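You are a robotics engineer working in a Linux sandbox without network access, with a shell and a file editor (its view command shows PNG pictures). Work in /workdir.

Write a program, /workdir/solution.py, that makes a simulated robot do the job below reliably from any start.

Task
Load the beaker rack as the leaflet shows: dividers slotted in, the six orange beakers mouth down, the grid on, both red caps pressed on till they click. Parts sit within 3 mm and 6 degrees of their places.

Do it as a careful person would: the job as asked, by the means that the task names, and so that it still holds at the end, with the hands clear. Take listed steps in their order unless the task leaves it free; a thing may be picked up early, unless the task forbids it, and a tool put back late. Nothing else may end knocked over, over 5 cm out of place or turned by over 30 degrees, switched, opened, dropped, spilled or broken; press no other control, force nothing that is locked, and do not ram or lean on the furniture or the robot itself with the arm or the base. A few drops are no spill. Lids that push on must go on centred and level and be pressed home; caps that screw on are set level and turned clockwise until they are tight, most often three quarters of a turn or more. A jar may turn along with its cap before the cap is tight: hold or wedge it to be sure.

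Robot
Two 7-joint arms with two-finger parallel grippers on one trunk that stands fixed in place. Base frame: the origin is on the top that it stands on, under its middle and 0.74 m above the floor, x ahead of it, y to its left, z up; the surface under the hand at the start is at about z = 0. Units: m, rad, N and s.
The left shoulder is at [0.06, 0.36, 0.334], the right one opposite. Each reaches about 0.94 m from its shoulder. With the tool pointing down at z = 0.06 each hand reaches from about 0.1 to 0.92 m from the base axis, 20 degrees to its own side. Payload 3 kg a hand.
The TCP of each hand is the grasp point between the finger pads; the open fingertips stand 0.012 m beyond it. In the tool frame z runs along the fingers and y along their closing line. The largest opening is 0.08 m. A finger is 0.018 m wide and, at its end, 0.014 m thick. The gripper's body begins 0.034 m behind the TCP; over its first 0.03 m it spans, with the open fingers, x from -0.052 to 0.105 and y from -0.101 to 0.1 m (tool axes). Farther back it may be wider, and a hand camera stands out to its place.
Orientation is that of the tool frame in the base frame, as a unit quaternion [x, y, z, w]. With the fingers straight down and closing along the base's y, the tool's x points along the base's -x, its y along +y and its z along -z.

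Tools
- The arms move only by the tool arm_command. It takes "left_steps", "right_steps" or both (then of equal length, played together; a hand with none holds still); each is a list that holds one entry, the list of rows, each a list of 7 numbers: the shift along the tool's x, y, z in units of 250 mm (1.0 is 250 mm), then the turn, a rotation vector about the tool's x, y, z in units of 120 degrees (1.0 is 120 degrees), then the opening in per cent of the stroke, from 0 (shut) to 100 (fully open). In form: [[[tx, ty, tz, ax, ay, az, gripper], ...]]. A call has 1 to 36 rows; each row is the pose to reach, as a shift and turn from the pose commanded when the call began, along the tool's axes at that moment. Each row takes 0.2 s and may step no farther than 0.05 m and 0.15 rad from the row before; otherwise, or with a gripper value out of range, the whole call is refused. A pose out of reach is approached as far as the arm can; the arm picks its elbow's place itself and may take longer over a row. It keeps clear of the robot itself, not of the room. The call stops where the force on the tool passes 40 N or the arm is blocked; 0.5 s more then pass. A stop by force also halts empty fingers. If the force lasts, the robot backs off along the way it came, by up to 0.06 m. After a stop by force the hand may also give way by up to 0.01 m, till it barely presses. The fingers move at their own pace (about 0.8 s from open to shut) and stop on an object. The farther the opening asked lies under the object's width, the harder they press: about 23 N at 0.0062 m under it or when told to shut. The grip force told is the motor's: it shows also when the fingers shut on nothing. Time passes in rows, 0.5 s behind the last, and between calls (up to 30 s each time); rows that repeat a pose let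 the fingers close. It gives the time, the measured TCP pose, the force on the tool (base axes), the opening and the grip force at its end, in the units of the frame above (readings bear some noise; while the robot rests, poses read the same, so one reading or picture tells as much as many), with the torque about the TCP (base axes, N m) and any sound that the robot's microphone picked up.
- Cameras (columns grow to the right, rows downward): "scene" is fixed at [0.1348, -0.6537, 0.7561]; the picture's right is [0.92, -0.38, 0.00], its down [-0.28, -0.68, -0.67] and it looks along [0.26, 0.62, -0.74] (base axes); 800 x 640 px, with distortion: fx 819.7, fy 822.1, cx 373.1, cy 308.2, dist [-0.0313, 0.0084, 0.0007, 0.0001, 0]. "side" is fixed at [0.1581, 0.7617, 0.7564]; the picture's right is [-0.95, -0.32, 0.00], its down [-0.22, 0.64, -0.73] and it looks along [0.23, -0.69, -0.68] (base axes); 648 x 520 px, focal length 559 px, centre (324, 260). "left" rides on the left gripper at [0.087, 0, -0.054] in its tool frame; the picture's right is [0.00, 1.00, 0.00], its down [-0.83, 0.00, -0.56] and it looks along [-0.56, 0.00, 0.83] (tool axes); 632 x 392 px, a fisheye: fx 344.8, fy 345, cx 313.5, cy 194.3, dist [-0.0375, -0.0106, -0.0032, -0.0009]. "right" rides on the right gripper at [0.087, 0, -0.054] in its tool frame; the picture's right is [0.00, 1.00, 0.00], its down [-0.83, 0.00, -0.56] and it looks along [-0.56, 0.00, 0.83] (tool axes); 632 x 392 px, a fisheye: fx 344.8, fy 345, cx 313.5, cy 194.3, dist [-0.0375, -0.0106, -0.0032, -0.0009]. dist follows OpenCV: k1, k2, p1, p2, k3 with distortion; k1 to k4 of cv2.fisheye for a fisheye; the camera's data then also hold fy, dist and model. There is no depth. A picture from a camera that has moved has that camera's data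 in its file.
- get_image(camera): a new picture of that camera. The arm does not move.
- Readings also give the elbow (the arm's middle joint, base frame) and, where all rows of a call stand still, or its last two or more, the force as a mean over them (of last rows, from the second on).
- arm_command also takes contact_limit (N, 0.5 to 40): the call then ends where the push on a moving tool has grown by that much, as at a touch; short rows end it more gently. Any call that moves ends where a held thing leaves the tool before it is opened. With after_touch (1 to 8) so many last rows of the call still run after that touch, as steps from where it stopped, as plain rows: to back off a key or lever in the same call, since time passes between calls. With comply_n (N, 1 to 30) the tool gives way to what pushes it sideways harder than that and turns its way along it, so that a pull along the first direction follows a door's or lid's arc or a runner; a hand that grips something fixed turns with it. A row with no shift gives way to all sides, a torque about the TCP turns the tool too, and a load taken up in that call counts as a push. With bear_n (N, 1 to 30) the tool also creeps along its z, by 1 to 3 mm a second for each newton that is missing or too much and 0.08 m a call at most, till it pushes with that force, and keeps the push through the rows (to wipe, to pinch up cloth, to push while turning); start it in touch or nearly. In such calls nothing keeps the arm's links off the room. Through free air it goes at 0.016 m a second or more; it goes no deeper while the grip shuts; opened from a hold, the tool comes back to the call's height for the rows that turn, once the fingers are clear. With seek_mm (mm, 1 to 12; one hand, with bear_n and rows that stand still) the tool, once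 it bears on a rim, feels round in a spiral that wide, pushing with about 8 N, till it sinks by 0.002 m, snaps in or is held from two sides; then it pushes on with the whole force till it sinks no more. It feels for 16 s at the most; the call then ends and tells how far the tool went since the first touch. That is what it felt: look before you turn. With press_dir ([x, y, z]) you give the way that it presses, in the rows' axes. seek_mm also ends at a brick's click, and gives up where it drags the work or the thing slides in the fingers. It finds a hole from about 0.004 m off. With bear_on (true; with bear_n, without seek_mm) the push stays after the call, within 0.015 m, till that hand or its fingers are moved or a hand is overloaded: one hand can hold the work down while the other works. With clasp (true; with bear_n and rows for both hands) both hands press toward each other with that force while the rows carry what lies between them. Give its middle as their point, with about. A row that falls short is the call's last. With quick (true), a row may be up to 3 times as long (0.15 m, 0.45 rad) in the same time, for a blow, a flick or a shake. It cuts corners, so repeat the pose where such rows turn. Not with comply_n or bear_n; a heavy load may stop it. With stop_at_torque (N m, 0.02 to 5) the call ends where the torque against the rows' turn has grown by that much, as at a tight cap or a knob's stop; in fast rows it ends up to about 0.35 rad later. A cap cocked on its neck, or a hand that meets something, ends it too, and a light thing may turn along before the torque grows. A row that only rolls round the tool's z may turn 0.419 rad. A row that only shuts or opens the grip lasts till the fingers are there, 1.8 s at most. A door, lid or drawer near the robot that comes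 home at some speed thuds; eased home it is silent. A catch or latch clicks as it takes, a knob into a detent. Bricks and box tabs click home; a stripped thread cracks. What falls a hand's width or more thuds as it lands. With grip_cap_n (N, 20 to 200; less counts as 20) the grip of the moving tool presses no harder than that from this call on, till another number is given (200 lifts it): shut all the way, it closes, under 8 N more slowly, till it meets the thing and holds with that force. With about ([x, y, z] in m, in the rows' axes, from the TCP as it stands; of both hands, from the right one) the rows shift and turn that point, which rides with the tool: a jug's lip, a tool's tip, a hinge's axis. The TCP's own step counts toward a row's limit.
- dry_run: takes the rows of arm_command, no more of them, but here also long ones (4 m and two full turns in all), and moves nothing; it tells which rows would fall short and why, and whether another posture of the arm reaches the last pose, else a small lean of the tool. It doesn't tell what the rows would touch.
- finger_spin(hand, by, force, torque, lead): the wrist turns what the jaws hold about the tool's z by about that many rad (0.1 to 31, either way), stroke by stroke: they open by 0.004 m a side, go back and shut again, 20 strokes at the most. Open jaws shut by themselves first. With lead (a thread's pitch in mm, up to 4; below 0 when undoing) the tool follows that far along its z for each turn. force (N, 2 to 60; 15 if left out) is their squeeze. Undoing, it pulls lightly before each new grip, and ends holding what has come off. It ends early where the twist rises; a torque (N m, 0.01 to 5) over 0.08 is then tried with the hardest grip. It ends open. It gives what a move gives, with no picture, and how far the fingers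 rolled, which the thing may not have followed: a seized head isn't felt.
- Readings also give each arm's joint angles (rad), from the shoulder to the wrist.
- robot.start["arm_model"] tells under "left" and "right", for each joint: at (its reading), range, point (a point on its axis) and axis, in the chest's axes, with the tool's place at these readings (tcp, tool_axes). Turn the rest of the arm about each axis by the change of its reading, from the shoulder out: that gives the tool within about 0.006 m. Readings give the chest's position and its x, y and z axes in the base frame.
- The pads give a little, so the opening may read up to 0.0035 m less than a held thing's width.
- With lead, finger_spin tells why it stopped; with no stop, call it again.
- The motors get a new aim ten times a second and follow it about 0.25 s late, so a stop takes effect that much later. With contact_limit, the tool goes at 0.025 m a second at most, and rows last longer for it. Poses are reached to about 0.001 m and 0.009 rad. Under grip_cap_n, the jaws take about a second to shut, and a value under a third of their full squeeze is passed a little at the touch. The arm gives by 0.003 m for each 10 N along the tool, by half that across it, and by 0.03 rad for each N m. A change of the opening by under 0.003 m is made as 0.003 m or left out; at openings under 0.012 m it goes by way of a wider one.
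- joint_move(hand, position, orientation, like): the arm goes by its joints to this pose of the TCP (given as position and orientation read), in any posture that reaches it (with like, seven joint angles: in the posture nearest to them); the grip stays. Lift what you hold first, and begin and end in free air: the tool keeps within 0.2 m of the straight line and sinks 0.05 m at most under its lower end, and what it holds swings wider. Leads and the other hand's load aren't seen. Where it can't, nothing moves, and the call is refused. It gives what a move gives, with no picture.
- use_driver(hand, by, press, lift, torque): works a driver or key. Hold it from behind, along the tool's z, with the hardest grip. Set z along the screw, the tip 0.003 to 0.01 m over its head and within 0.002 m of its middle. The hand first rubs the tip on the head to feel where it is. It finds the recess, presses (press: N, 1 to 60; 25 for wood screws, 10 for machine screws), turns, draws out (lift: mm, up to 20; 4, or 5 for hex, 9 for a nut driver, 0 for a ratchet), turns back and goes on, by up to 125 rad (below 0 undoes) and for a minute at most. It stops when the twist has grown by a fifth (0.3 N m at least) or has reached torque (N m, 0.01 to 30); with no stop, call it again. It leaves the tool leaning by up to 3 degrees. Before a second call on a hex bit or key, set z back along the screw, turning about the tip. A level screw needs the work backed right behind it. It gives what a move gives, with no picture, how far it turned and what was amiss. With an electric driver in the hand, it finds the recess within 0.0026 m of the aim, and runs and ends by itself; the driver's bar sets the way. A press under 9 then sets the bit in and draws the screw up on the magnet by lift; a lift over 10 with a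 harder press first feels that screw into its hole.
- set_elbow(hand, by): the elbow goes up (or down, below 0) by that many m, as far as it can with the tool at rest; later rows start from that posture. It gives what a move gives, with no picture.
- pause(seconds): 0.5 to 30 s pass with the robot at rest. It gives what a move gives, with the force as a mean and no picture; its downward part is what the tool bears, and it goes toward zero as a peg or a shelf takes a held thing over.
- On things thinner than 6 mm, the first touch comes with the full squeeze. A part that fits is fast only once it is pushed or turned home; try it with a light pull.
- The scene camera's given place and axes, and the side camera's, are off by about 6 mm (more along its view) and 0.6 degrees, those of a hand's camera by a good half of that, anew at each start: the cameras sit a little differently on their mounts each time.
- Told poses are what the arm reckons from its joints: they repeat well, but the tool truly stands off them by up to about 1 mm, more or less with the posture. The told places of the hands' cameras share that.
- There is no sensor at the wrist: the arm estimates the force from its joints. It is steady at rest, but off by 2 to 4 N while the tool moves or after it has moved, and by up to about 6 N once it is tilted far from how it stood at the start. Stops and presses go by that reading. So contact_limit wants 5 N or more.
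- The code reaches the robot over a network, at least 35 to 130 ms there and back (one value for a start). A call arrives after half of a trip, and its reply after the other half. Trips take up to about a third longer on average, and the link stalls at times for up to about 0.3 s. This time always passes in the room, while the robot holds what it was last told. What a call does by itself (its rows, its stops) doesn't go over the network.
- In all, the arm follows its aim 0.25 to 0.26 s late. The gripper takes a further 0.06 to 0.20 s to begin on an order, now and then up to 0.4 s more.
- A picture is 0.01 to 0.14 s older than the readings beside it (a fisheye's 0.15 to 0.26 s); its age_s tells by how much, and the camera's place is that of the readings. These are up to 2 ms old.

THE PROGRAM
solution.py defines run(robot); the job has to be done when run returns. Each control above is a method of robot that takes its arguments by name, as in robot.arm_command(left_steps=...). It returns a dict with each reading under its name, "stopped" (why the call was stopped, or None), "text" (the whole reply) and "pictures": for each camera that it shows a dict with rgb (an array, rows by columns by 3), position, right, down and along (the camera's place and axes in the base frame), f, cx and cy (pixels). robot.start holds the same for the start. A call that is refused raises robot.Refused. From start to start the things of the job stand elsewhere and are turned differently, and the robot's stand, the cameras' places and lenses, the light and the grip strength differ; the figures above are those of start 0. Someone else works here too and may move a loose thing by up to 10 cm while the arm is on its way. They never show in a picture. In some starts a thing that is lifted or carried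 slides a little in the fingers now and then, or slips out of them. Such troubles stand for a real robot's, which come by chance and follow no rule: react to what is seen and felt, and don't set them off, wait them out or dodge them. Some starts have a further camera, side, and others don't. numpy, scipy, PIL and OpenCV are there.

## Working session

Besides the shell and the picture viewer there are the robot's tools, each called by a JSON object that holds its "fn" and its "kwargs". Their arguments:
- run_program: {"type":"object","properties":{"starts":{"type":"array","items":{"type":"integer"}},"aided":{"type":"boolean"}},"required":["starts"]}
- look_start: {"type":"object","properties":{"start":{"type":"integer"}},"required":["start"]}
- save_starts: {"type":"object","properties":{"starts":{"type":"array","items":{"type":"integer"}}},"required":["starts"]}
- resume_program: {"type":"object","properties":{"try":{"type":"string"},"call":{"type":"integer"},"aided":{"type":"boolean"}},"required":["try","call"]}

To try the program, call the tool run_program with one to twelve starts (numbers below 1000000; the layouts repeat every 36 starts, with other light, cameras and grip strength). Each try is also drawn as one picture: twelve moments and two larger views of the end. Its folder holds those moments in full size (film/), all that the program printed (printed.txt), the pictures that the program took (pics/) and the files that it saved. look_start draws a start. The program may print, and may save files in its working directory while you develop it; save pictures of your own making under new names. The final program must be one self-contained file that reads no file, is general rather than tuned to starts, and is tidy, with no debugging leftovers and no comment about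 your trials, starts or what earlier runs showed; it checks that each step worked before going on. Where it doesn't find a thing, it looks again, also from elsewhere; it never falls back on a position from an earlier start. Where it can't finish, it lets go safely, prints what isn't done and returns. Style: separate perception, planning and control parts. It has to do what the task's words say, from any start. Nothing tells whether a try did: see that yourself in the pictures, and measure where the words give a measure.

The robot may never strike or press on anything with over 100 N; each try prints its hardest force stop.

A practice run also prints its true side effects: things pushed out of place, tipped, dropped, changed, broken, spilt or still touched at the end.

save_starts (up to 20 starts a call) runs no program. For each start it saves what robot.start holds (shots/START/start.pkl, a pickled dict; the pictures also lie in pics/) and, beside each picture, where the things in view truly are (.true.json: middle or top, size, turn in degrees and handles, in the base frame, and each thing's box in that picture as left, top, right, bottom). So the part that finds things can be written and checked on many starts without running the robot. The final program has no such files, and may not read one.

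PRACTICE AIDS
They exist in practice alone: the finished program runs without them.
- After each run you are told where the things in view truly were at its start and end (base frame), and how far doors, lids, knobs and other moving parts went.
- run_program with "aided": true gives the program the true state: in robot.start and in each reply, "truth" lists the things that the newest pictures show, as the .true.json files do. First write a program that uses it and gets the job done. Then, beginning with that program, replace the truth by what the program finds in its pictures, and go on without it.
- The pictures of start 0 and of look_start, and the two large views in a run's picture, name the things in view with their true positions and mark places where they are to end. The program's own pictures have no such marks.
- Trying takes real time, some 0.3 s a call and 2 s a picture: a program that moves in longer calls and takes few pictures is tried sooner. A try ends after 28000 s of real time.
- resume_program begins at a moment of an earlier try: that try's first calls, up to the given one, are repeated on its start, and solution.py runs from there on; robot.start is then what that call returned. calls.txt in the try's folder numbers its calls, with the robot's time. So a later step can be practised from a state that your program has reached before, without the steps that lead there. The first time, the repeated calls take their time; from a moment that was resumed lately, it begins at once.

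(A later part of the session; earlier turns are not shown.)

```bash
cd /workdir && cat src/60_job.py
```

```text
# =============================================================================
# The job
# =============================================================================

SETBACKS_PER_KIND = 14
STEPS_PER_KIND = 40
FAR, CLOSE = 0.32, 0.22
SEARCH_HEIGHT = 0.19
TOUR = [(x, y, 0) for x in (0.2, 0.45) for y in (-0.3, 0, 0.3)]
SLIDING = (0.003, 0.0005, 0.006, 0.005, 0.05, 0.01)
ASKEW = (0.008, 0.002, 0.01, 0.06, 0.12, 0.04)
SEAT_SHIFT, SEAT_RISE = 0.0018, 0.003
STRAIGHTENINGS = 3
DISTURBED = 0.005


class Job:
    """The steps of the job, each with its check."""

    def __init__(self, robot):
        link = Link(robot)
        self.hands = {side: Hand(link, side) for side in SIDES}
        arms = {side: hand.arm for side, hand in self.hands.items()}
        self.bench = Bench(fixed_solids([arm.shoulder for arm in arms.values()]))
        self.pilot = Pilot(self.hands, self.bench)
        self.planner = Planner(arms, self.bench)
        self.lost = {}          # for each shape, where one of its things was last known
        self.unclicked = 0
        self.straightened = []
        self.attempt = None     # the arm and the pose of its tool in the step under way

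    def run(self):
        self.persist(self.survey, 2)
        for shape in ORDER:
            self.persist(lambda: self.load(shape), SETBACKS_PER_KIND)
        self.persist(self.finish, 3)

    def persist(self, step, patience):
        """Do the step, and begin it again after setbacks."""
        for _ in range(patience + 1):
            try:
                return step()
            except Loss as loss:
                self.lose(loss.thing)
                reason = loss
            except Setback as setback:
                if self.attempt:
                    self.planner.shun(*self.attempt)
                reason = setback
            note("SETBACK", reason, *[h.pose[:3, 3] * 1000 for h in self.hands.values() if not self.pilot.parked(h)])  #DEV
            self.attempt = None
        raise GiveUp(reason)

    def lose(self, thing):
        self.bench.replace(thing)
        self.lost[thing.shape] = thing.middle * (1, 1, 0)

    def load(self, shape):
        """Bring all things of a shape into their places."""
        for _ in range(STEPS_PER_KIND):
            snapshot(self)  #DEV
            crooked = self.crooked(shape)
            if not crooked and not self.bench.vacant(shape):
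                return
            self.regain()
            holder = next((hand for hand in self.hands.values() if hand.load), None)
            if holder:
                self.deliver(holder)
            elif self.bench.missing(shape) > 0:
                self.search(shape)
            elif crooked:
                self.straighten(crooked[0])
            else:
                self.fetch(shape)
            self.attempt = None
        raise GiveUp(f"there is no getting on with the {shape.name}")

    def crooked(self, shape):
        """The places of the seated beakers that should be shifted a little."""
        return [place for place in self.bench.seated if place.shape is shape is BEAKER
                and self.bench.misplacement(place)[0] > SEAT_SHIFT and self.straightened.count(place) < STRAIGHTENINGS]

    def regain(self):
        """Bring both hands into free air, wherever the last step left them."""
        for hand in self.hands.values():
            if not hand.load and hand.asked < hand.width:
                hand.grip(min(STROKE, hand.width + 0.008))
            self.pilot.withdraw(hand)

    def finish(self):
        self.regain()
        for hand in self.hands.values():
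            self.pilot.park(hand)

    def let_go(self):
        """Bring what is held back to where it was taken, and clear the bench."""
        for hand in self.hands.values():
            if hand.load:
                self.pilot.withdraw(hand)
                self.pilot.travel(hand, self.pilot.above(hand, hand.load.source))
                hand.feel(hand.load.source)
                hand.release(min(STROKE, hand.width + 0.01))
        self.finish()

    # ---- finding things ---------------------------------------------------------

    def survey(self):
        """Find the table, the rack and the parts, and calibrate both cameras on the rack."""
        bench, pilot, views = self.bench, self.pilot, []
        for hand in self.hands.values():
            hand.slide(shift(z=max(0, 0.36 - hand.pose[2, 3])) @ hand.pose)
        for hand in self.hands.values():
            pilot.park(pilot.other(hand))
            y = 0.2 * np.sign(hand.arm.shoulder[1])
            views += [pilot.look_from(hand, gaze((x, y, 0), 0, 30 * DEGREE, 0.45)) for x in (0.46, 0.27)]
        bench.read_table(views)
        bench.unknown_height = 0
        bench.rack = bench.guess_rack(views)
        if bench.rack is None:
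            raise Setback("the rack is not in sight")
        for hand in reversed(self.hands.values()):
            self.calibrate(hand)
        bench.read_table(views)
        for shape in ORDER:
            bench.read_upright(shape, views)
        bench.read_bare(views)
        note("survey", *bench.things(), len(bench.bare), len(bench.leaflets))  #DEV

    def calibrate(self, hand):
        bench, pilot = self.bench, self.pilot
        pilot.park(pilot.other(hand))
        options = vantages(pilot.airspace(hand), bench.rack.pose[:3, 3] + 0.02 * Z, 0.24)
        views = []
        for count in (6, 4, 4) if len(options) else ():
            chosen = spread_out(options, hand.arm, count)
            options = options[[not (option == chosen).all((1, 2)).any() for option in options]]
            views += pilot.tour(hand, chosen)
            rack = calibrate(hand.camera, views, bench.rack)
            if rack:
                bench.rack = rack
                note("cal", hand.side, bench.rack, between(CAMERA_MOUNT, hand.camera.mount), len(views))  #DEV
                return
        raise Setback(f"the {hand.side} camera cannot be calibrated on the rack")

    def review(self, views):
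        """Keep up with beakers and caps that have been moved."""
        for thing in self.bench.forget_moved(views):
            note("moved", thing)  #DEV
            self.lose(thing)
        if BEAKER in self.lost and not any(hand.load for hand in self.hands.values()):
            self.bench.read_upright(BEAKER, views)

    def search(self, shape):
        """Look for missing things: first where one was last known, then all over the table."""
        bench, pilot = self.bench, self.pilot
        first = self.lost.get(shape, bench.rack.middle)
        others = sorted([bench.rack.middle, *np.array(TOUR)], key=lambda spot: np.linalg.norm(spot - first))
        for spot in [first, *others]:
            spot = np.clip(spot, (0.15, -0.4, 0.03), (0.5, 0.45, 0.03))
            bench.unknown_height = SEARCH_HEIGHT
            hand = pilot.onlooker(spot, FAR)
            points = spot + np.c_[circle(0.09), np.zeros(40)]
            views = pilot.look_at(hand, points, bench.solids(), FAR, 4)
            bench.unknown_height = 0
            if not views:
                continue
            bench.read_rack(views)
            self.review(views)
            if shape is BEAKER or shape not in self.lost:
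                bench.read_upright(shape, views)
            if bench.missing(shape) > 0:
                self.pursue(shape, views, spot)
            note("search", spot * 1000, *bench.lying(shape))  #DEV
            if bench.missing(shape) <= 0:
                return
        raise GiveUp(f"a {shape.name} is nowhere to be seen")

    def pursue(self, shape, views, spot):
        """Go close to whatever may be a missing thing, and take it in if it is one."""
        bench, pilot, tried = self.bench, self.pilot, []
        for guess in bench.suspects(shape, views, spot):
            note("suspect", guess, guess.count)  #DEV
            if bench.missing(shape) > 0 and plain(guess, 0.5) and not any(map(guess.overlaps, tried)):
                tried.append(guess)
                bench.unknown_height = guess.skin[:, 2].max()
                close = pilot.look_at(pilot.onlooker(guess.middle, CLOSE), guess.skin, bench.solids(), CLOSE, 3)
                bench.unknown_height = 0
                seen = settle(guess, close + views * (not shape.round), bench.solids())
                note("  close", seen, seen.count)  #DEV
                bench.admit([seen], 0.68)

    def find_rack(self, hand):
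        """Look at the rack from several sides; tell whether it has been moved more than a little."""
        bench = self.bench
        views = self.pilot.look_at(hand, bench.rack.skin, bench.tall(), FAR, 3)
        if bench.read_rack(views):
            return False
        before = bench.rack
        for guess in [before, *bench.plan(views, 0.005).candidates(RACK, turns(RACK), 0.1, 2)]:
            yaw = wrap(heading(guess.pose) - heading(before.pose), math.pi)
            guess = Thing(RACK, pose(guess.pose[:3, 3] * (1, 1, 0)) @ turn(Z, heading(before.pose) + yaw) @ shift(z=0.002))
            bench.rack = guess
            bench.rack = locate(guess, views, (0.025, 0.025, 0.003, 0.03, 0.03, 0.15), bench.solids(guess))
            if plain(bench.rack):
                return True
        bench.rack = before
        raise Setback("the rack is not where it was")

    # ---- taking things ----------------------------------------------------------

    def fetch(self, shape):
        move = self.planner.next_move(shape)
        if move is None:
            raise GiveUp(f"no hand can take the {shape.name} where it lies")
        note("move", round(move.mark, 2), "place" if move.place else "partner" if move.partner else "relay")  #DEV
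        self.pick(move.take, ROUGH)

    def pick(self, take, spread):
        """Look closely at a thing and grip it, unless something new is seen next to it."""
        bench, pilot = self.bench, self.pilot
        thing, shape, grip, hand = take.thing, take.thing.shape, take.grip, self.hands[take.side]
        load = Load(shape, inverse(grip.tool), width=grip.width, usual=grip in usual_grips(shape))
        self.attempt = hand.side, thing.pose @ take.tool
        top = pilot.above(hand, thing.pose @ take.tool, load)
        pilot.park(pilot.other(hand))
        hand.grip(STROKE)
        views = pilot.look_at(hand, thing.skin, bench.solids(thing), CLOSE, 1, [top])
        views.append(pilot.look_from(hand, top))
        seen = locate(thing, views, spread, bench.solids(thing))
        note("pick", hand.side, seen, "moved", between(thing.pose, seen.pose), "grip", tw(grip.tool))  #DEV
        if not plain(seen) or not shape.round and np.abs(seen.skin - thing.skin).max() > DISTURBED:
            raise Loss(thing)
        bench.replace(thing, seen)
        known = list(bench.loose)
        self.review(views)
        if seen not in bench.loose or any(new not in known and gap(new.pose, seen.pose)[0] < 0.18 for new in bench.loose):
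            return

        tool = seen.pose @ take.tool
        hand.grip(grip.taking)
        for back in (BACK_OFF, 0.004 * grip.graze):
            touched = hand.feel(backed_off(tool, back))
            self.confirm(hand, seen)
            if touched:
                raise Setback(f"the fingers met something on their way to the {shape.name}")
        if grip.graze:
            hand.feel(backed_off(tool, -0.001), stride=0.001)
        hand.clasp(shape)
        note("gripped", hand.width, hand.reading("finger_force"))  #DEV
        if not -0.0045 < hand.width - grip.width < 0.003 or hand.width < grip.width / 2:
            self.planner.shun(*self.attempt)
            raise Loss(seen)
        load.pose = twist(untwist(inverse(hand.pose) @ tool) * (1, 0, 1, 0, 1, 0)) @ load.pose
        load.source, load.taken = hand.pose, Thing(shape, load.pose)
        hand.load = load
        bench.replace(seen)
        if shape not in DIVIDERS:
            load.first = in_hand(load.taken, [hand.snap()], hand.pose, SLIDING)

    def confirm(self, hand, thing):
        """Make sure that the thing has stayed where it is being reached for."""
        seen = locate(thing, [hand.snap()], NEAR, self.bench.solids(thing))
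        note("  confirm", seen.count, round(seen.support, 2), between(thing.pose, seen.pose))  #DEV
        if seen.count >= 20 and seen.support < 0.3:
            raise Loss(thing)

    # ---- leaving things ---------------------------------------------------------

    def deliver(self, hand):
        planner, load = self.planner, hand.load
        grip = load.grip
        takes = [Take(hand.side, hand.held(), grip)]
        direct = load.usual and load.refusals < 3
        move = (planner.seating(takes) if direct else None) or planner.roundabout(takes)
        if move is None:
            self.put_back(hand)
            return
        self.attempt = hand.side, move.goal @ grip.tool
        if move.place:
            self.seat(hand, move)
        elif move.partner:
            self.hand_over(hand, move)
        else:
            self.set_down(hand, move.goal @ grip.tool, Thing(load.shape, resting(move.goal)))

    def put_back(self, hand):
        source, load = hand.load.source, hand.load
        self.attempt = hand.side, source
        self.set_down(hand, source, Thing(load.shape, source @ load.pose))
        raise Setback(f"the {load.shape.name} can be brought nowhere as it is held")

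    def set_down(self, hand, tool, left):
        """Leave the load at this pose of the tool, where it is expected to come to rest as `left`."""
        pilot, width = self.pilot, hand.load.width
        pilot.park(pilot.other(hand))
        pilot.travel(hand, pilot.above(hand, tool))
        note("set down", hand.side, left, tw(tool))  #DEV
        if hand.feel(backed_off(tool, BACK_OFF)) or hand.feel(tool, stride=0.004) and gap(hand.pose, tool)[0] > 0.012:
            raise Setback(f"the {left.shape.name} met something on its way down")
        self.bench.loose.append(left)
        self.shed(hand, min(STROKE, width + 0.015), left)

    def shed(self, hand, opening, left):
        """Open the fingers and rise; a beaker that clings to a pad is pushed down to strip it off."""
        load, low = hand.load, hand.pose
        hand.release(opening)
        for dip in (0.004, 0.007) if load.shape is BEAKER else ():
            hand.slide(backed_off(low, BACK_OFF), 0.008)
            if not clings(load, hand.snap(), self.bench.solids(left)):
                break
            hand.feel(backed_off(low, -dip))
        self.pilot.withdraw(hand)

    def measure(self, hand, with_rack):
        """Let the other hand's camera tell how the load sits in the fingers, and where the rack is."""
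        bench, pilot, helper = self.bench, self.pilot, self.pilot.other(hand)
        helper.grip(STROKE)
        views = pilot.look_at(helper, hand.held().skin, bench.tall(), CLOSE, 3, aside=True)
        blockers = hand.arm.solids(hand.angles, hand.width, 0.001)
        seen = in_hand(hand.load, views, hand.pose, ASKEW, blockers + bench.solids())
        note("measured", len(views), seen.count, round(seen.support, 2), between(hand.load.pose, seen.pose, np.eye(4)))  #DEV
        if plain(seen):
            hand.load.pose = seen.pose
            hand.load.first = None
        return plain(seen) and (not with_rack or bench.read_rack(views, hand.solids(0.003)))

    def hand_over(self, hand, move):
        pilot, taker, grip, shape = self.pilot, self.pilot.other(hand), move.partner, hand.load.shape
        pilot.park(taker)
        pilot.travel(hand, move.goal @ inverse(hand.load.pose))
        note("handover", hand.side, tw(move.goal), tw(grip.tool))  #DEV
        if not self.measure(hand, False):
            raise Setback(f"the held {shape.name} cannot be made out")
        hand.slide(move.goal @ inverse(hand.load.pose))
        tool = hand.held().pose @ grip.tool
        taker.grip(grip.taking)
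        pilot.travel(taker, tool @ shift(z=-0.06))
        touched = taker.feel(tool)
        if not touched:
            taker.clasp(shape)
        if touched or not grip.width / 2 < taker.width < grip.width + 0.003:
            taker.grip(grip.taking)
            taker.slide(tool @ shift(z=-0.06))
            raise Setback(f"the other hand missed the {shape.name}")
        source = hand.load.source @ hand.load.pose @ grip.tool
        hand.release(min(STROKE, hand.width + 0.016))
        taker.load = Load(shape, inverse(grip.tool), width=grip.width, source=source)
        hand.slide(hand.pose @ shift(z=-0.05), 0.01)
        pilot.park(hand)

    def seat(self, hand, move):
        """Put the load into its place in the rack."""
        bench, pilot, load, place = self.bench, self.pilot, hand.load, move.place
        seat = inverse(bench.rack.pose) @ move.goal
        mouth = place.mouth - place.pose[2, 3]

        def tool(height):
            return bench.rack.pose @ shift(z=height) @ seat @ inverse(load.pose)

        pilot.park(pilot.other(hand))
        pilot.travel(hand, pilot.above(hand, tool(0)))
        doubtful = load.refusals or not load.usual or load.shape in self.lost and load.shape is not BEAKER
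        measured = doubtful and self.measure(hand, True)
        pilot.park(pilot.other(hand))
        views = []
        if not measured and not self.sight(hand, views):
            if self.find_rack(hand):
                return
            pilot.travel(hand, pilot.above(hand, tool(0)))
        if hand.feel(tool(mouth + 0.01)):
            load.refusals += 1
            raise Setback(f"the {load.shape.name} met something over the rack")
        if not measured:
            self.sight(hand, views)
        hand.trim(tool(mouth + 0.006))
        hand.clicked = False
        touched = hand.feel(tool(0.001 if place.shape is BEAKER else -0.002), stride=0.003)
        height = (inverse(bench.rack.pose @ seat) @ hand.held().pose)[2, 3]
        note("inserted", hand.side, touched, between(tool(0), hand.pose, bench.rack.pose @ pose((inverse(bench.rack.pose) @ tool(0))[:3, 3])), hand.reading("ft_force"))  #DEV
        if height > 0.009:
            load.refusals += 1
            raise Setback(f"the {load.shape.name} does not go in")
        if place.shape is CAP:
            self.click(hand, tool(-0.015))
        elif place.shape is BEAKER and not touched:
            hand.trim(tool(0.001))
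        self.leave(hand, place)

    def straighten(self, place):
        """Lift a seated beaker off the floor and set it in the middle of its cell."""
        bench = self.bench
        self.straightened.append(place)
        takes = self.planner.takes([bench.part(place)], usual_grips(BEAKER), [place])
        note("straighten", PLACES.index(place), len(takes))  #DEV
        if not takes:
            return
        hand, takes[0].thing = self.hands[takes[0].side], bench.unseat(place)
        self.pick(takes[0], SLID)
        if hand.load:
            error = (bench.part(place).pose - hand.held().pose)[:3, 3] * (1, 1, 0)
            goal = pose(error + 0.001 * Z) @ hand.pose
            hand.slide(shift(z=0.002) @ hand.pose)
            hand.trim(goal)
            self.leave(hand, place)

    def leave(self, hand, place):
        """Let go of the load in its place, and see how it sits."""
        self.bench.seated[place] = place.pose
        self.attempt = None
        self.shed(hand, hand.load.grip.leaving, place)
        if place.shape is CAP and not hand.clicked:
            self.press(hand, place)
        self.inspect(hand, place)

    def sight(self, hand, views):
        """Bring the rack and the load's seat in the fingers up to date from the hand's own camera."""
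        load, view = hand.load, hand.snap()
        if load.first and plain(load.first):
            now = in_hand(load.taken, [view], view.tool, SLIDING)
            flow = view.project(apply(view.tool, now.skin)) - view.project(apply(view.tool, load.first.skin))
            note("  load", now.count, round(now.support, 2), between(load.first.pose, now.pose, pose(load.pose[:3, 3])), round(np.abs(flow).max(), 1))  #DEV
            if plain(now):
                slid = np.abs(flow).max() > 4 or not load.shape.round
                load.pose = now.pose @ inverse(load.first.pose) @ load.taken.pose if slid else load.taken.pose
        views.append(view.past(hand.cargo))
        return self.bench.read_rack(views)

    def press(self, hand, place):
        """Press a cap home with the shut fingertips."""
        hand.clasp(CAP)
        tips = np.array([(x, 0, FINGERTIP) for x in (-0.008, 0, 0.008)]) @ hand.pose[:3, :3].T
        tip = tips[np.argmin(tips[:, 2] - 0.0005 * np.array([0, 1, 0]))]
        tool = pose(apply(self.bench.part(place).pose, CAP_HEIGHT * Z) - tip, hand.pose[:3, :3])
        if not hand.feel(shift(z=0.012) @ tool):
            self.click(hand, shift(z=-0.012) @ tool)
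        self.pilot.withdraw(hand)

    @staticmethod
    def click(hand, goal):
        """Push toward the goal, harder each time, until something clicks."""
        for force in (20, 30, 38):
            if not hand.clicked:
                hand.feel(goal, force, 0.001)

    def inspect(self, hand, newest):
        """Check the newest part, and those of its kind before it; what sits badly is loose again."""
        bench, clicked = self.bench, hand.clicked
        hand.grip(STROKE)
        views = [hand.snap()]
        views += self.pilot.look_at(hand, bench.part(newest).skin, bench.solids(newest), CLOSE, 2, [hand.pose])
        if not bench.read_rack(views):
            self.find_rack(hand)
        if newest.shape is CAP and clicked:
            return
        if not bench.read_seat(newest, views, 0):
            raise Loss(bench.unseat(newest))
        self.unclicked += newest.shape is CAP
        for place in [place for place in bench.seated if place.shape is newest.shape is not CAP]:
            if place is not newest:
                bench.read_seat(place, views, 0.0015)
            aside, rise = bench.misplacement(place)
            if aside > (0.007 if place.shape is BEAKER else SEAT_SHIFT) or rise > SEAT_RISE:
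                bench.unseat(place)
                raise Setback(f"a {place.shape.name} does not sit in its place")

    def undone(self):
        """What is left to do, in words."""
        left = [f"{len(self.bench.vacant(shape))} x {shape.name} not in place" for shape in ORDER if self.bench.vacant(shape)]
        left += [f"a {place.shape.name} is not in the middle of its place"
                 for place in self.bench.seated if self.bench.misplacement(place)[0] > 0.003]
        return left + [f"{self.unclicked} x cap on its pin without a click"] * (self.unclicked > 0)


def run(robot):
    job = Job(robot)
    try:
        job.run()
    except GiveUp as reason:
        print(f"Stopped: {reason}.")
        with contextlib.suppress(GiveUp):
            job.persist(job.let_go, 2)
    print("Not done: " + "; ".join(job.undone()) if job.undone() else "The rack is loaded.")
```

```bash
cd /workdir && cat src/30_perception.py
```

```text
# =============================================================================
# Perception
# =============================================================================

TABLE_TINT = np.array([0.85, 1, 0.85])
WORKSPACE = rectangle(0.45, 0.9, 0.45, 0.15)
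FAINT_EDGE = 3.0


class Camera:
    """A hand's fisheye camera: its lens, its colour cast and its place on the hand."""

    def __init__(self, picture):
        self.mount = CAMERA_MOUNT
        self.focal = np.array([picture["f"], picture["fy"]])
        self.centre = np.array([picture["cx"], picture["cy"]])
        self.distortion = np.r_[picture["dist"][::-1], 1]
        self.gains = None
        self.size = picture["rgb"].shape[1::-1]
        pixels = np.dstack(np.meshgrid(*map(np.arange, self.size)))
        self.usable = self.frames(pixels)
        flat = (pixels - self.centre) / self.focal
        angles = np.linspace(0, 1.3, 200)
        angle = np.interp(np.linalg.norm(flat, axis=2), angles * np.polyval(self.distortion, angles ** 2), angles)
        self.rays = np.dstack([unit(flat) * np.sin(angle)[..., None], np.cos(angle)])

    def project(self, points):
        radius = np.hypot(points[..., 0], points[..., 1]) + 1e-12
        angle = np.minimum(np.arctan2(radius, points[..., 2]), 1.4)
        scale = angle * np.polyval(self.distortion, angle ** 2) / radius
        return points[..., :2] * scale[..., None] * self.focal + self.centre

    def frames(self, pixels):
        """Which pixels lie in the part of the picture that the lens draws well."""
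        inside = ((pixels > 3) & (pixels < np.subtract(self.size, 4))).all(-1)
        return inside & (np.linalg.norm((pixels - self.centre) / self.focal, axis=-1) < 0.95)

    def balance(self, rgb):
        """The picture without its colour cast, which the first sight of the table tells."""
        rgb = rgb.astype(np.float32)
        if self.gains is None:
            hue, saturation, _ = cv2.split(cv2.cvtColor(rgb, cv2.COLOR_RGB2HSV))
            table = np.median(rgb[(hue > 62) & (hue < 170) & (saturation > 0.08)], axis=0)
            self.gains = (TABLE_TINT * table[1] / table).astype(np.float32)
        return rgb * self.gains


class Viewpoint:
    """A hand's camera at a pose of the tool."""

    def __init__(self, camera, tool, opening):
        self.camera, self.tool = camera, tool
        self.hand = placed(grown(BODY_SOLIDS[:1], 0.003) + grown(finger_solids(opening), 0.0015), tool)

    @property
    def pose(self):
        return self.tool @ self.camera.mount

    @property
    def eye(self):
        return self.pose[:3, 3]

    def past(self, cargo):
        """Take into account what the hand holds, given in the tool frame."""
        self.hand += placed(grown(cargo, 0.002), self.tool)
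        return self

    def project(self, points):
        return self.camera.project(apply(inverse(self.pose), points))

    def shows(self, points, blockers=()):
        """Which points are in the picture and in front of the hand and the blockers."""
        shown = self.camera.frames(self.project(points))
        for solid in [*self.hand, *blockers]:
            if shown.any():
                shown[shown] = ~solid.hides(self.eye, points[shown])
        return shown

    def depth(self, solids):
        """For each pixel the distance to the nearest of the solids, 9 m where there is none."""
        coarse = self.camera.rays[1::3, 1::3]
        rays = coarse.reshape(-1, 3) @ self.pose[:3, :3].T
        depth = np.full(len(rays), 9, np.float32)
        for solid in solids:
            enter, leave = solid.span(self.eye, rays)
            depth = np.where(enter < np.minimum(leave, depth), enter, depth)
        depth = cv2.erode(np.float32(depth).reshape(coarse.shape[:2]), np.ones((3, 3)))
        return cv2.resize(depth, self.camera.size, interpolation=cv2.INTER_NEAREST_EXACT)

    def clear(self, blockers):
        """The pixels that show none of the hand and the blockers."""
        return np.float32((self.depth([*self.hand, *blockers]) > 1) & self.camera.usable)


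class View(Viewpoint):
    """A picture from a hand's camera, with the tool's pose at that moment."""

    def __init__(self, camera, rgb, tool, opening):
        super().__init__(camera, tool, opening)
        self.rgb = camera.balance(rgb)

    @cached_property
    def gradient(self):
        smooth = cv2.GaussianBlur(self.rgb, (0, 0), 0.7)
        return [cv2.Sobel(smooth, -1, *order, ksize=3) / 8 for order in ((1, 0), (0, 1))]

    @cached_property
    def colours(self):
        smooth = cv2.GaussianBlur(self.rgb, (0, 0), 0.8)
        hue, saturation, value = cv2.split(cv2.cvtColor(smooth, cv2.COLOR_RGB2HSV))
        red, green, blue = cv2.split(smooth + 4)
        table = (green > 1.07 * red) & (green > 1.07 * blue)
        light = np.median(value[table]) if table.any() else 100
        masks = {"table": table,
                 "covered": ~table,
                 "blue": (blue > 1.25 * red) & (blue > 1.1 * green),
                 "orange": ndimage.binary_fill_holes((hue > 13) & (hue < 40) & (saturation > 0.45)),
                 "red": ndimage.binary_fill_holes((wrap(hue + 3, 360) ** 2 < 256) & (saturation > 0.35) & (value > 25)),
                 "wood": (hue > 18) & (hue < 46) & (saturation > 0.22) & (saturation < 0.62),
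                 "dark": ~table & (saturation < 0.3) & (value < 0.62 * light),
                 "pale": ~table & (saturation < 0.22) & (value > 0.62 * light)}
        return {name: mask.astype(np.float32) for name, mask in masks.items()}

    def tint(self, colour, points):
        """How much of a colour the picture has at the points."""
        return sample(self.colours[colour], self.project(points)[None])[0]


def sample(image, pixels):
    """An image read between its pixels; the pixels come as rows by columns by 2."""
    return cv2.remap(image, pixels.astype(np.float32), None, cv2.INTER_LINEAR)


def morph(mask, operation, size):
    return cv2.morphologyEx(mask, operation, cv2.getStructuringElement(cv2.MORPH_ELLIPSE, (size, size)))


class Outline:
    """The edges of a thing that one view should show, and how they shift with its pose."""

    def __init__(self, thing, view, frame, blockers):
        shape, self.view = thing.shape, view
        points, first, second = shape.edges.transpose(1, 0, 2)
        sight = unit(apply(inverse(thing.pose), view.eye) - points)
        front, rear = (first * sight).sum(1) > 0, (second * sight).sum(1) > 0
        crease = front & rear & shape.creased & (np.maximum(first[:, 2], second[:, 2]) > 0.9)
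        sense = np.where(np.where(crease, first[:, 2] > 0.9, front), 1, -1)
        kept = (front != rear) | crease
        along = (unit(np.cross(first, second)) * sense[:, None])[kept] @ thing.pose[:3, :3].T
        points = apply(thing.pose, points[kept])
        shown = view.shows(points, blockers)
        for solid in thing.solids:
            shown[shown] = ~solid.hides(view.eye, points[shown], shape.lattice)
        self.points = points = points[shown]
        along = along[shown]

        self.pixels = view.project(points)
        slopes = np.stack([view.project(points + 1e-5 * axis) - self.pixels for axis in np.eye(3)], 2) / 1e-5
        tangents = unit((slopes @ along[:, :, None])[:, :, 0])
        self.normals = np.c_[-tangents[:, 1], tangents[:, 0]]
        axes = frame[:3, :3].T
        motions = [np.broadcast_to(axis, points.shape) for axis in axes]
        motions += [np.cross(axis, points - frame[:3, 3]) for axis in axes]
        self.flow = slopes @ np.stack(motions, 2)
        self.rows = (self.normals[:, None] @ self.flow)[:, 0]
        self.colour = view.colours[shape.colour] if shape.round else None
        self.sheen = 0.004 * np.linalg.norm(self.rows[:, :3], axis=1)   # how far in from its rim a round thing may glare
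        self.signed = shape.contrast is not None
        weights = np.float32(shape.contrast) if self.signed else None
        self.gradient = [image @ weights if self.signed else image for image in view.gradient]

    def strength(self, offsets):
        """How strong the edges are when shifted by the offsets (tries by samples by 2)."""
        across, down = (sample(image, self.pixels + offsets) for image in self.gradient)
        if self.signed:
            return -(across * self.normals[:, 0] + down * self.normals[:, 1])
        return np.linalg.norm(across * self.normals[:, :1] + down * self.normals[:, 1:], axis=2)

    def score(self, steps):
        """How well the edges fit after each of the steps of the pose."""
        total = []
        for chunk in np.array_split(steps, len(steps) // 2000 + 1):
            strength = self.strength(np.einsum("nij,kj->kni", self.flow, chunk))
            total.append((strength / (np.abs(strength) + 2 * FAINT_EDGE)).sum(1))
        return np.concatenate(total)

    def match(self, window):
        """For each sample the distance to the best edge nearby, and that edge's weight."""
        offsets = np.arange(-window - 0.5, window + 0.6, 0.5)
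        profile = self.strength(offsets[:, None, None] * self.normals)
        low, middle, high = profile[:-2], profile[1:-1], profile[2:]
        peaks = np.where((middle > low) & (middle >= high), middle, 0)
        best = (peaks / (1 + (offsets[1:-1, None] / window) ** 2)).argmax(0), np.arange(profile.shape[1])
        bend = np.minimum((low + high - 2 * middle)[best], -1e-6)
        distance = offsets[1:-1][best[0]] + np.clip(0.25 * (low - high)[best] / bend, -0.5, 0.5)
        strength = np.maximum(peaks[best], 0)
        if self.colour is not None:
            inward = distance - np.maximum(2.5, np.outer((0, 0.5, 1), self.sheen))
            strength *= sample(self.colour, self.pixels + inward[..., None] * self.normals).max(0)
        return distance, strength ** 2 / (strength ** 2 + FAINT_EDGE ** 2)


@dataclass(eq=False)
class Sighting(Thing):
    """A fitted thing, with the number of edge samples in view and the fit's information matrix."""

    count: int = 0
    information: np.ndarray = None


class Fit:
    """Moves a guessed thing until its edges lie on those of the pictures.

    `spread` says how far the guess may be off in each of the six freedoms of the
    frame, which is the thing's own unless another is given.
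    """

    def __init__(self, guess, views, spread, blockers=(), frame=None):
        self.guess, self.views, self.blockers = guess, views, blockers
        self.spread = np.asarray(spread, float)
        self.frame = guess.pose if frame is None else frame

    def pose(self, offset):
        return self.frame @ twist(offset) @ inverse(self.frame) @ self.guess.pose

    def outlines(self, offset):
        thing = Thing(self.guess.shape, self.pose(offset))
        outlines = [Outline(thing, view, self.frame, self.blockers) for view in self.views]
        return [outline for outline in outlines if len(outline.pixels) > 5]

    def refine(self, offset=np.zeros(6), windows=(3, 2, 1.5, 1.5)):
        for window in windows:
            outlines = self.outlines(offset)
            if not outlines:
                return Sighting(self.guess.shape, self.guess.pose)
            rows = np.vstack([outline.rows for outline in outlines])
            distance, weight = np.hstack([outline.match(window) for outline in outlines])
            step = np.zeros(6)
            for scale in (window, 1, 0.6, 0.6):
                weighted = rows.T * weight / (1 + ((distance - rows @ step) / scale) ** 2)
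                information = weighted @ rows + np.diag(self.spread ** -2)
                step = np.linalg.solve(information, weighted @ distance - offset / self.spread ** 2)
            offset = offset + step
        support = np.mean((np.abs(distance - rows @ step) < 1.2) & (weight > 0.3))
        return Sighting(self.guess.shape, self.pose(offset), support, len(rows), information)

    def search(self, *freedoms):
        """Sweep through the spread of these freedoms and refine the most promising places."""
        outlines, freedoms = self.outlines(np.zeros(6)), list(freedoms)
        if not outlines:
            return Sighting(self.guess.shape, self.guess.pose)
        rows = np.vstack([outline.rows for outline in outlines])
        counts = np.percentile(np.abs(rows[:, freedoms]), 80, axis=0) * self.spread[freedoms] / 1.5 + 0.5
        counts /= max(1, np.prod(2 * counts + 1) * len(rows) / 1e7) ** (1 / len(freedoms))
        lattice = np.meshgrid(*[np.linspace(-1, 1, 2 * math.ceil(count) + 1) for count in counts])
        steps = np.zeros((lattice[0].size, 6))
        steps[:, freedoms] = np.stack(lattice, -1).reshape(-1, len(freedoms)) * self.spread[freedoms]
        scores = sum(outline.score(steps) for outline in outlines).reshape(lattice[0].shape)
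        peaks = np.flatnonzero((scores == ndimage.maximum_filter(scores, 5)) & (scores >= scores.max() * 0.6))
        peaks = peaks[np.argsort(-scores.flat[peaks])][:4]
        return plainest([self.refine(steps[peak]) for peak in peaks] or [self.refine()])


def footprint(solids, points, z):
    """The distance of the solids from points of the table raised to that height."""
    return np.min([solid.distance(points + z * Z) for solid in solids], axis=0)


class Plan:
    """Views laid flat on level planes over a part of the table."""

    def __init__(self, views, outline, blockers=(), cell=0.003):
        self.views, self.blockers, self.cell = views, blockers, cell
        axes = [np.arange(low, high, cell) for low, high in zip(outline.min(0), outline.max(0))]
        self.points = np.dstack(np.meshgrid(*axes, [0.0], indexing="ij"))
        corners = np.int32((outline - outline.min(0)) / cell)[:, ::-1]
        self.within = cv2.fillConvexPoly(np.zeros(self.points.shape[:2], np.uint8), corners, 1)
        self.clear = [view.clear(blockers) for view in views]

    def layers(self, colour, z):
        """For each view, where that plane has the colour, and where it is seen at all."""
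        for view, clear in zip(self.views, self.clear):
            pixels = view.project(self.points + z * Z)
            yield sample(view.colours[colour] * clear, pixels), sample(clear, pixels)

    def share(self, colour, z):
        coloured, seen = np.sum(list(self.layers(colour, z)), axis=0)
        return coloured / np.maximum(seen, 1), np.minimum(seen, 1)

    def candidates(self, shape, rests, least, most):
        """Places where the shape's sections have its colour and their borders have not.

        `rests` are the poses to try at the origin; the best places come first.
        """
        levels = shape.levels
        shares = [self.share(shape.colour, z) for z in levels]
        radius = np.linalg.norm(shape.skin[:, :2], axis=1).max()
        span = np.arange(-(cells := math.ceil((radius + 0.015) / self.cell)), cells + 1) * self.cell
        local = np.dstack(np.meshgrid(span, span, [0.0], indexing="ij"))
        scores = []
        for rest in rests:
            sums = np.zeros((4, *self.points.shape[:2]), np.float32)
< truncated lines 303-401 >
...id for thing in known if thing.shape.colour == colour for solid in thing.solids], 0.002)
        self.room = np.minimum(nearest(self.points.reshape(-1, 1, 3), solids).reshape(self.points.shape[:3]), axes[2])
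        self.images = []
        for view in views:
            coloured, foreign = view.colours[colour], (view.depth(alike) < 2) | (view.depth([table]) > 2)
            if colour == "pale":        # a face in the shade is as dark as the mat, but it has windows
                dark = view.colours["dark"]
                foreign |= (dark > 0) & (morph(morph(dark, cv2.MORPH_OPEN, 19), cv2.MORPH_DILATE, 7) > 0)
                coloured = morph(morph(coloured + dark, cv2.MORPH_OPEN, 3), cv2.MORPH_CLOSE, 11)
            telling = view.clear([]) * (1 - coloured * foreign)
            self.images.append(np.dstack([telling * (2 * coloured - 1), telling, view.depth(solids)]))

    def evidence(self, points):
        """For each view and point: 1 where it has the colour, -1 where another, 0 where it cannot tell."""
        for view, image in zip(self.views, self.images):
            votes, telling, depth = sample(image, view.project(points)).transpose(2, 0, 1)
            in_front = np.linalg.norm(points - view.eye, axis=2) < depth + 0.003
            yield votes * in_front, telling * in_front

    def score(self, shape, poses):
        """How much of the colour the shape covers at the poses, if it rests on something there."""
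        skin = np.random.default_rng(0).permutation(shape.skin)[:100]
        points = carried(0.95 * skin + 0.05 * shape.middle, poses)
        squeeze = np.linalg.inv(np.cov(shape.skin.T))
        total = 0
        for view, (votes, _) in zip(self.views, self.evidence(points)):
            sights = unit(((view.eye - points.mean(1))[:, None] @ poses[:, :3, :3])[:, 0])
            breadth = np.sqrt((sights @ squeeze * sights).sum(1) / np.linalg.eigvalsh(squeeze)[-1])
            total = total + votes.mean(1) * (0.25 + 0.75 * breadth)
        room = ndimage.map_coordinates(self.room, (points - self.low).transpose(2, 0, 1) / self.cell, order=1, mode="nearest")
        sunk = np.maximum(-points[..., 2].min(1), 0)
        return total / len(self.views) - 30 * sunk - 15 * np.maximum(room.min(1) - 0.006, 0)

    def candidates(self, shape, spot, most=4):
        """For the largest patches near the spot, the pose in which the shape covers most of the colour."""
        votes, telling = np.sum(list(self.evidence(self.points.reshape(len(self.points), -1, 3))), axis=0)
        agreed = (votes > 0.6 * np.maximum(telling, 0.6 * len(self.views))).reshape(self.room.shape)
        labels, _ = ndimage.label(agreed & (self.room < 0.06), np.ones((3, 3, 3)))
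        closeness = 1 / (1 + (np.linalg.norm((self.points - spot)[..., :2], axis=-1) / 0.12) ** 2)
        sizes = np.bincount(labels.flat, closeness.flat)[1:]
        random = np.random.default_rng(0)
        for label in 1 + np.argsort(-sizes)[:most]:
            middles = random.choice(self.points[labels == label], 8000)
            turned = Rotation.random(len(middles), rng=random)
            for scale in np.geomspace(1, 0.06, 12):
                poses = np.tile(np.eye(4), (len(middles), 1, 1))
                poses[:, :3, :3], poses[:, :3, 3] = turned.as_matrix(), middles - turned.apply(shape.middle)
                scores = self.score(shape, poses)
                best = np.repeat(np.argsort(-scores)[:50], 50)
                steps = scale * random.normal(size=(len(best), 6)) * random.random((len(best), 1))
                middles, turned = middles[best] + 0.02 * steps[:, :3], Rotation.from_rotvec(0.3 * steps[:, 3:]) * turned[best]
            if scores.max() > 0.05:
                yield Thing(shape, poses[scores.argmax()], scores.max())


def settle(guess, views, blockers):
    """Fit a thing that may lie in any way; which end is which is decided by its edges."""
    shape = guess.shape
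    spread = np.array([*TUMBLED[:5], FIXED if shape.round else TUMBLED[5]])

    def fit(frame):
        return Fit(Thing(shape, frame @ pose(-shape.middle)), views, spread, blockers, frame)

    rests = [pose(rotation=guess.pose[:3, :3]) @ turn(X, angle) for angle in (0, math.pi)]
    if shape is CAP:
        rests += [np.eye(4), turn(X, math.pi)]
        rests += [turn(Z, angle * DEGREE) @ turn(X, math.pi / 2) for angle in range(0, 360, 30)]
    fits = [fit(pose(guess.middle) @ rest) for rest in rests]
    sweeps = [(0, 1, 2)] if shape.round else [(0, 1, 2), (1, 2, 3), (0, 2, 4)]
    best = plainest([one.refine(windows=WIDE_WINDOWS) for one in fits] + [one.search(*s) for one in fits for s in sweeps])
    for k, jolt in enumerate(np.random.default_rng(0).normal(size=(16, 6)) * spread):
        if 0.4 < best.support < 0.8:
            frame = best.pose @ pose(shape.middle) @ twist(jolt) @ turn(X, math.pi * (k % 4 == 3))
            best = plainest([best, fit(frame).refine(windows=WIDE_WINDOWS)])
    if shape.round:
        best.pose = levelled(best.pose)
    return best


def in_hand(load, views, tool, spread, blockers=()):
    """Fit a held thing, whose pose is in the tool frame; it can slide and swing between the pads."""
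    sighting = Fit(Thing(load.shape, tool @ load.pose), views, spread, blockers, tool).search(0, 2, 4)
    sighting.pose = inverse(tool) @ sighting.pose
    return sighting


def clings(load, view, blockers):
    """Whether a thing that was let go still hangs on one of the fingers."""
    seen = Fit(Thing(load.shape, view.tool @ load.pose), [view], CLINGING, blockers, view.tool).search(0, 1, 2)
    note("  clings", round(seen.support, 2), seen.count)  #DEV
    return plain(seen, 0.45)


class Bench:
    """What is known to be where."""

    PARTS_HEIGHT = 0.118

    def __init__(self, fixed):
        self.fixed = fixed
        self.table = WORKSPACE
        self.bare = np.empty((0, 3))
        self.leaflets = []
        self.rack = self.stand = None
        self.loose = []
        self.seated = {}
        self.unknown_height = 0.28

    def part(self, place):
        return Thing(place.shape, self.rack.pose @ self.seated.get(place, place.pose))

    def things(self, *without):
        """All known things but the given things and the parts in the given places."""
        things = [thing for thing in (self.rack, self.stand, *self.loose) if thing and thing not in without]
        return things + [self.part(place) for place in self.seated if place not in without]

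    def tall(self):
        return self.fixed + [solid for leaflet in self.leaflets for solid in leaflet.solids]

    def solids(self, *without):
        return self.tall() + [solid for thing in self.things(*without) for solid in thing.solids]

    def height(self):
        """The height over which a hand passes clear of all but the tall things."""
        return max(self.PARTS_HEIGHT, self.unknown_height, *(thing.skin[:, 2].max() for thing in self.loose))

    def backdrop(self):
        """The robot's bases and the leaflets' faces, whose prints must not be taken for parts."""
        return grown(self.fixed + [leaflet.solids[0] for leaflet in self.leaflets], 0.004)

    def vacant(self, shape):
        return [place for place in PLACES if place.shape is shape and place not in self.seated]

    def lying(self, shape):
        return [thing for thing in self.loose if thing.shape is shape]

    def missing(self, shape):
        return len(self.vacant(shape)) - len(self.lying(shape))

    def on_rack(self, thing):
        return (np.abs(apply(inverse(self.rack.pose), thing.skin)[:, :2]) < RACK_INSIDE).all(1).any()

    def misplacement(self, place):
        """How far a seated part is from its place: sideways, and in height."""
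        error = (self.seated[place] - place.pose)[:3, 3]
        return np.hypot(*error[:2]), abs(error[2])

    def unseat(self, place):
        """Count a seated part among the loose things again, and give it."""
        self.loose.append(self.part(place))
        del self.seated[place]
        return self.loose[-1]

    def replace(self, old, new=None):
        self.loose = [thing for thing in self.loose if thing is not old] + ([new] if new else [])

    def admit(self, sightings, least=0.62):
        """Take in the plain sightings of missing things that are not known already."""
        for sighting in sorted(sightings, key=lambda s: -s.support):
            known = any(sighting.overlaps(thing) for thing in self.things() if thing.shape.colour == sighting.shape.colour)
            if plain(sighting, least) and self.missing(sighting.shape) > 0 and not known:
                self.loose.append(sighting)

    def plan(self, views, cell):
        return Plan(views, self.table, self.backdrop(), cell)

    def read_table(self, views):
        """Find the table's outline, its bare places and the leaflets that stand on it."""
        plan = Plan(views, WORKSPACE, cell=0.008)
        labels, _ = ndimage.label(ndimage.binary_opening(plan.share("table", 0)[0] > 0.6, iterations=2))
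        top = plan.points[(labels > 0) & (np.bincount(labels.flat)[labels] * plan.cell ** 2 > 0.015)]
        if not len(top):
            raise Setback("the table is not in sight")
        self.table = cv2.convexHull(np.float32(top[:, :2]))[:, 0]
        plan = Plan(views, self.table, cell=0.008)
        plan.within[np.abs(plan.points[..., 0] - self.table[:, 0].max() + 0.2) > 0.1] = 0
        self.leaflets = []
        for guess in plan.candidates(LEAFLET, [turn(Z, angle * DEGREE) for angle in range(-12, 13, 3)], 0.45, 4):
            leaflet = locate(guess, views, (0.03, 0.06, 0.003, FIXED, 0.02, 0.06))
            if plain(leaflet, 0.4) and all(gap(leaflet.pose, other.pose)[0] > 0.35 for other in self.leaflets):
                self.leaflets.append(leaflet)

    def read_bare(self, views):
        """Note the places where something could be set down, were no part in the way."""
        plan = self.plan(views, 0.008)
        bare = np.max([coloured for coloured, _ in plan.layers("table", 0)], axis=0) > 0.5
        for thing in self.loose:
            bare |= footprint(thing.solids, plan.points, 0.002) < 0.03
        room = ndimage.distance_transform_edt(np.pad(bare * plan.within, 1))[1:-1, 1:-1] * plan.cell
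        self.bare = plan.points[::4, ::4][room[::4, ::4] > 0.05]

    def guess_rack(self, views):
        guesses = self.plan(views, 0.005).candidates(RACK, turns(RACK), 0.2, 1)
        return guesses[0] if guesses else None

    def read_rack(self, views, blockers=()):
        """Follow a small slide of the rack; tell whether the views show it there."""
        rack = locate(self.rack, views, SLID, self.solids(self.rack) + list(blockers))
        note("  rack", rack.count, round(rack.support, 2), between(self.rack.pose, rack.pose))  #DEV
        steady = np.all(np.less(gap(rack.pose, self.rack.pose), (0.001, 0.01)))
        if rack.count >= 100 and rack.support >= (0.45 if steady else 0.6):
            self.rack = rack
        return self.rack is rack

    def read_stand(self, views):
        """Find the stand and the dividers in its slots."""
        best = (0, None, [])
        for guess in self.plan(views, 0.005).candidates(STAND, turns(STAND), 0.25, 3):
            for quarter in (0, math.pi / 2):
                stand = locate(Thing(STAND, guess.pose @ turn(Z, quarter)), views, (0.02, 0.02, *SLID[2:5], 0.14))
                if plain(stand, 0.4):
                    dividers = self._slotted(stand, views)
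                    mark = stand.support + sum(plain(divider, 0.62) for divider in dividers)
                    best = max(best, (mark, stand, dividers), key=lambda entry: entry[0])
        if best[1] and not any(best[1].overlaps(thing) for thing in self.things(self.stand)):
            self.stand = best[1]
            self.admit(best[2])

    @staticmethod
    def _slotted(stand, views):
        """Sightings for the stand's slots: the long divider where it fits best, and short ones."""
        long, short = ([locate(Thing(shape, stand.pose @ shift(0, y, STAND_TOP)), views, (0.01, 0.01, *SLID[2:]))
                        for y in STAND_SLOTS] for shape in DIVIDERS)
        lead = [first.support - second.support for first, second in zip(long, short)]
        return [long[k] if lead[k] >= max(*lead, -0.17) else short[k] for k in range(len(lead))]

    def read_upright(self, shape, views):
        """Look for missing things of a shape that stand as they did at first."""
        if self.missing(shape) > 0 and shape in DIVIDERS:
            self.read_stand(views)
        elif self.missing(shape) > 0:
            plan = self.plan(views, 0.003 if shape.round else 0.004)
            guesses = plan.candidates(shape, turns(shape), 0.3, len(self.vacant(shape)) + 3)
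            blockers = self.backdrop() + self.solids(*self.lying(shape))
            self.admit(locate(guess, views, ROUGH, blockers) for guess in guesses if not self.on_rack(guess))

    def forget_moved(self, views):
        """Forget the loose beakers and caps whose places lack their colour; give what was forgotten."""
        moved = []
        for thing, view in itertools.product(self.loose, views):
            if thing.shape.round and thing not in moved and np.linalg.norm(view.eye - thing.middle) < 0.42:
                core = (3 * thing.skin + thing.middle) / 4
                shown = view.shows(core, grown(self.solids(thing), 0.003))
                if shown.mean() > 0.6 and view.tint(thing.shape.colour, core[shown]).mean() < 0.55:
                    moved.append(thing)
        self.loose = [thing for thing in self.loose if thing not in moved]
        return moved

    def suspects(self, shape, views, spot):
        """Sightings of what may be things of a shape, in any pose round the spot; the plainest come first."""
        low, high = self.table.min(0), self.table.max(0)
        table = Solid.box((low[0], high[0]), (low[1], high[1]), (-0.01, 0))
        outline = np.clip(rectangle(0.25, 0.25, *spot[:2]), low, high)
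        traces = Traces(shape.colour, views, outline, self.things(), self.backdrop(), table)
        found = [settle(guess, views, self.solids()) for guess in traces.candidates(shape, spot)]
        found = [sighting for sighting in found if traces.score(shape, sighting.pose[None])[0] > 0.03]
        return sorted(found, key=lambda sighting: -sighting.support ** 2 * sighting.count)

    def read_seat(self, place, views, noise):
        """Follow a seated part that has shifted by more than the noise; tell whether the views show it."""
        spread = (0.005, 0.005, FIXED if place.shape is BEAKER else 0.002, 0.002, 0.002, 0.03)
        part = self.part(place)
        seen = locate(part, views, spread, self.solids(place))
        note("  seat", PLACES.index(place), seen.count, round(seen.support, 2), between(self.rack.pose @ place.pose, seen.pose))  #DEV
        if plain(seen) and gap(part.pose, seen.pose)[0] > noise:
            self.seated[place] = inverse(self.rack.pose) @ seen.pose
        return plain(seen)
```

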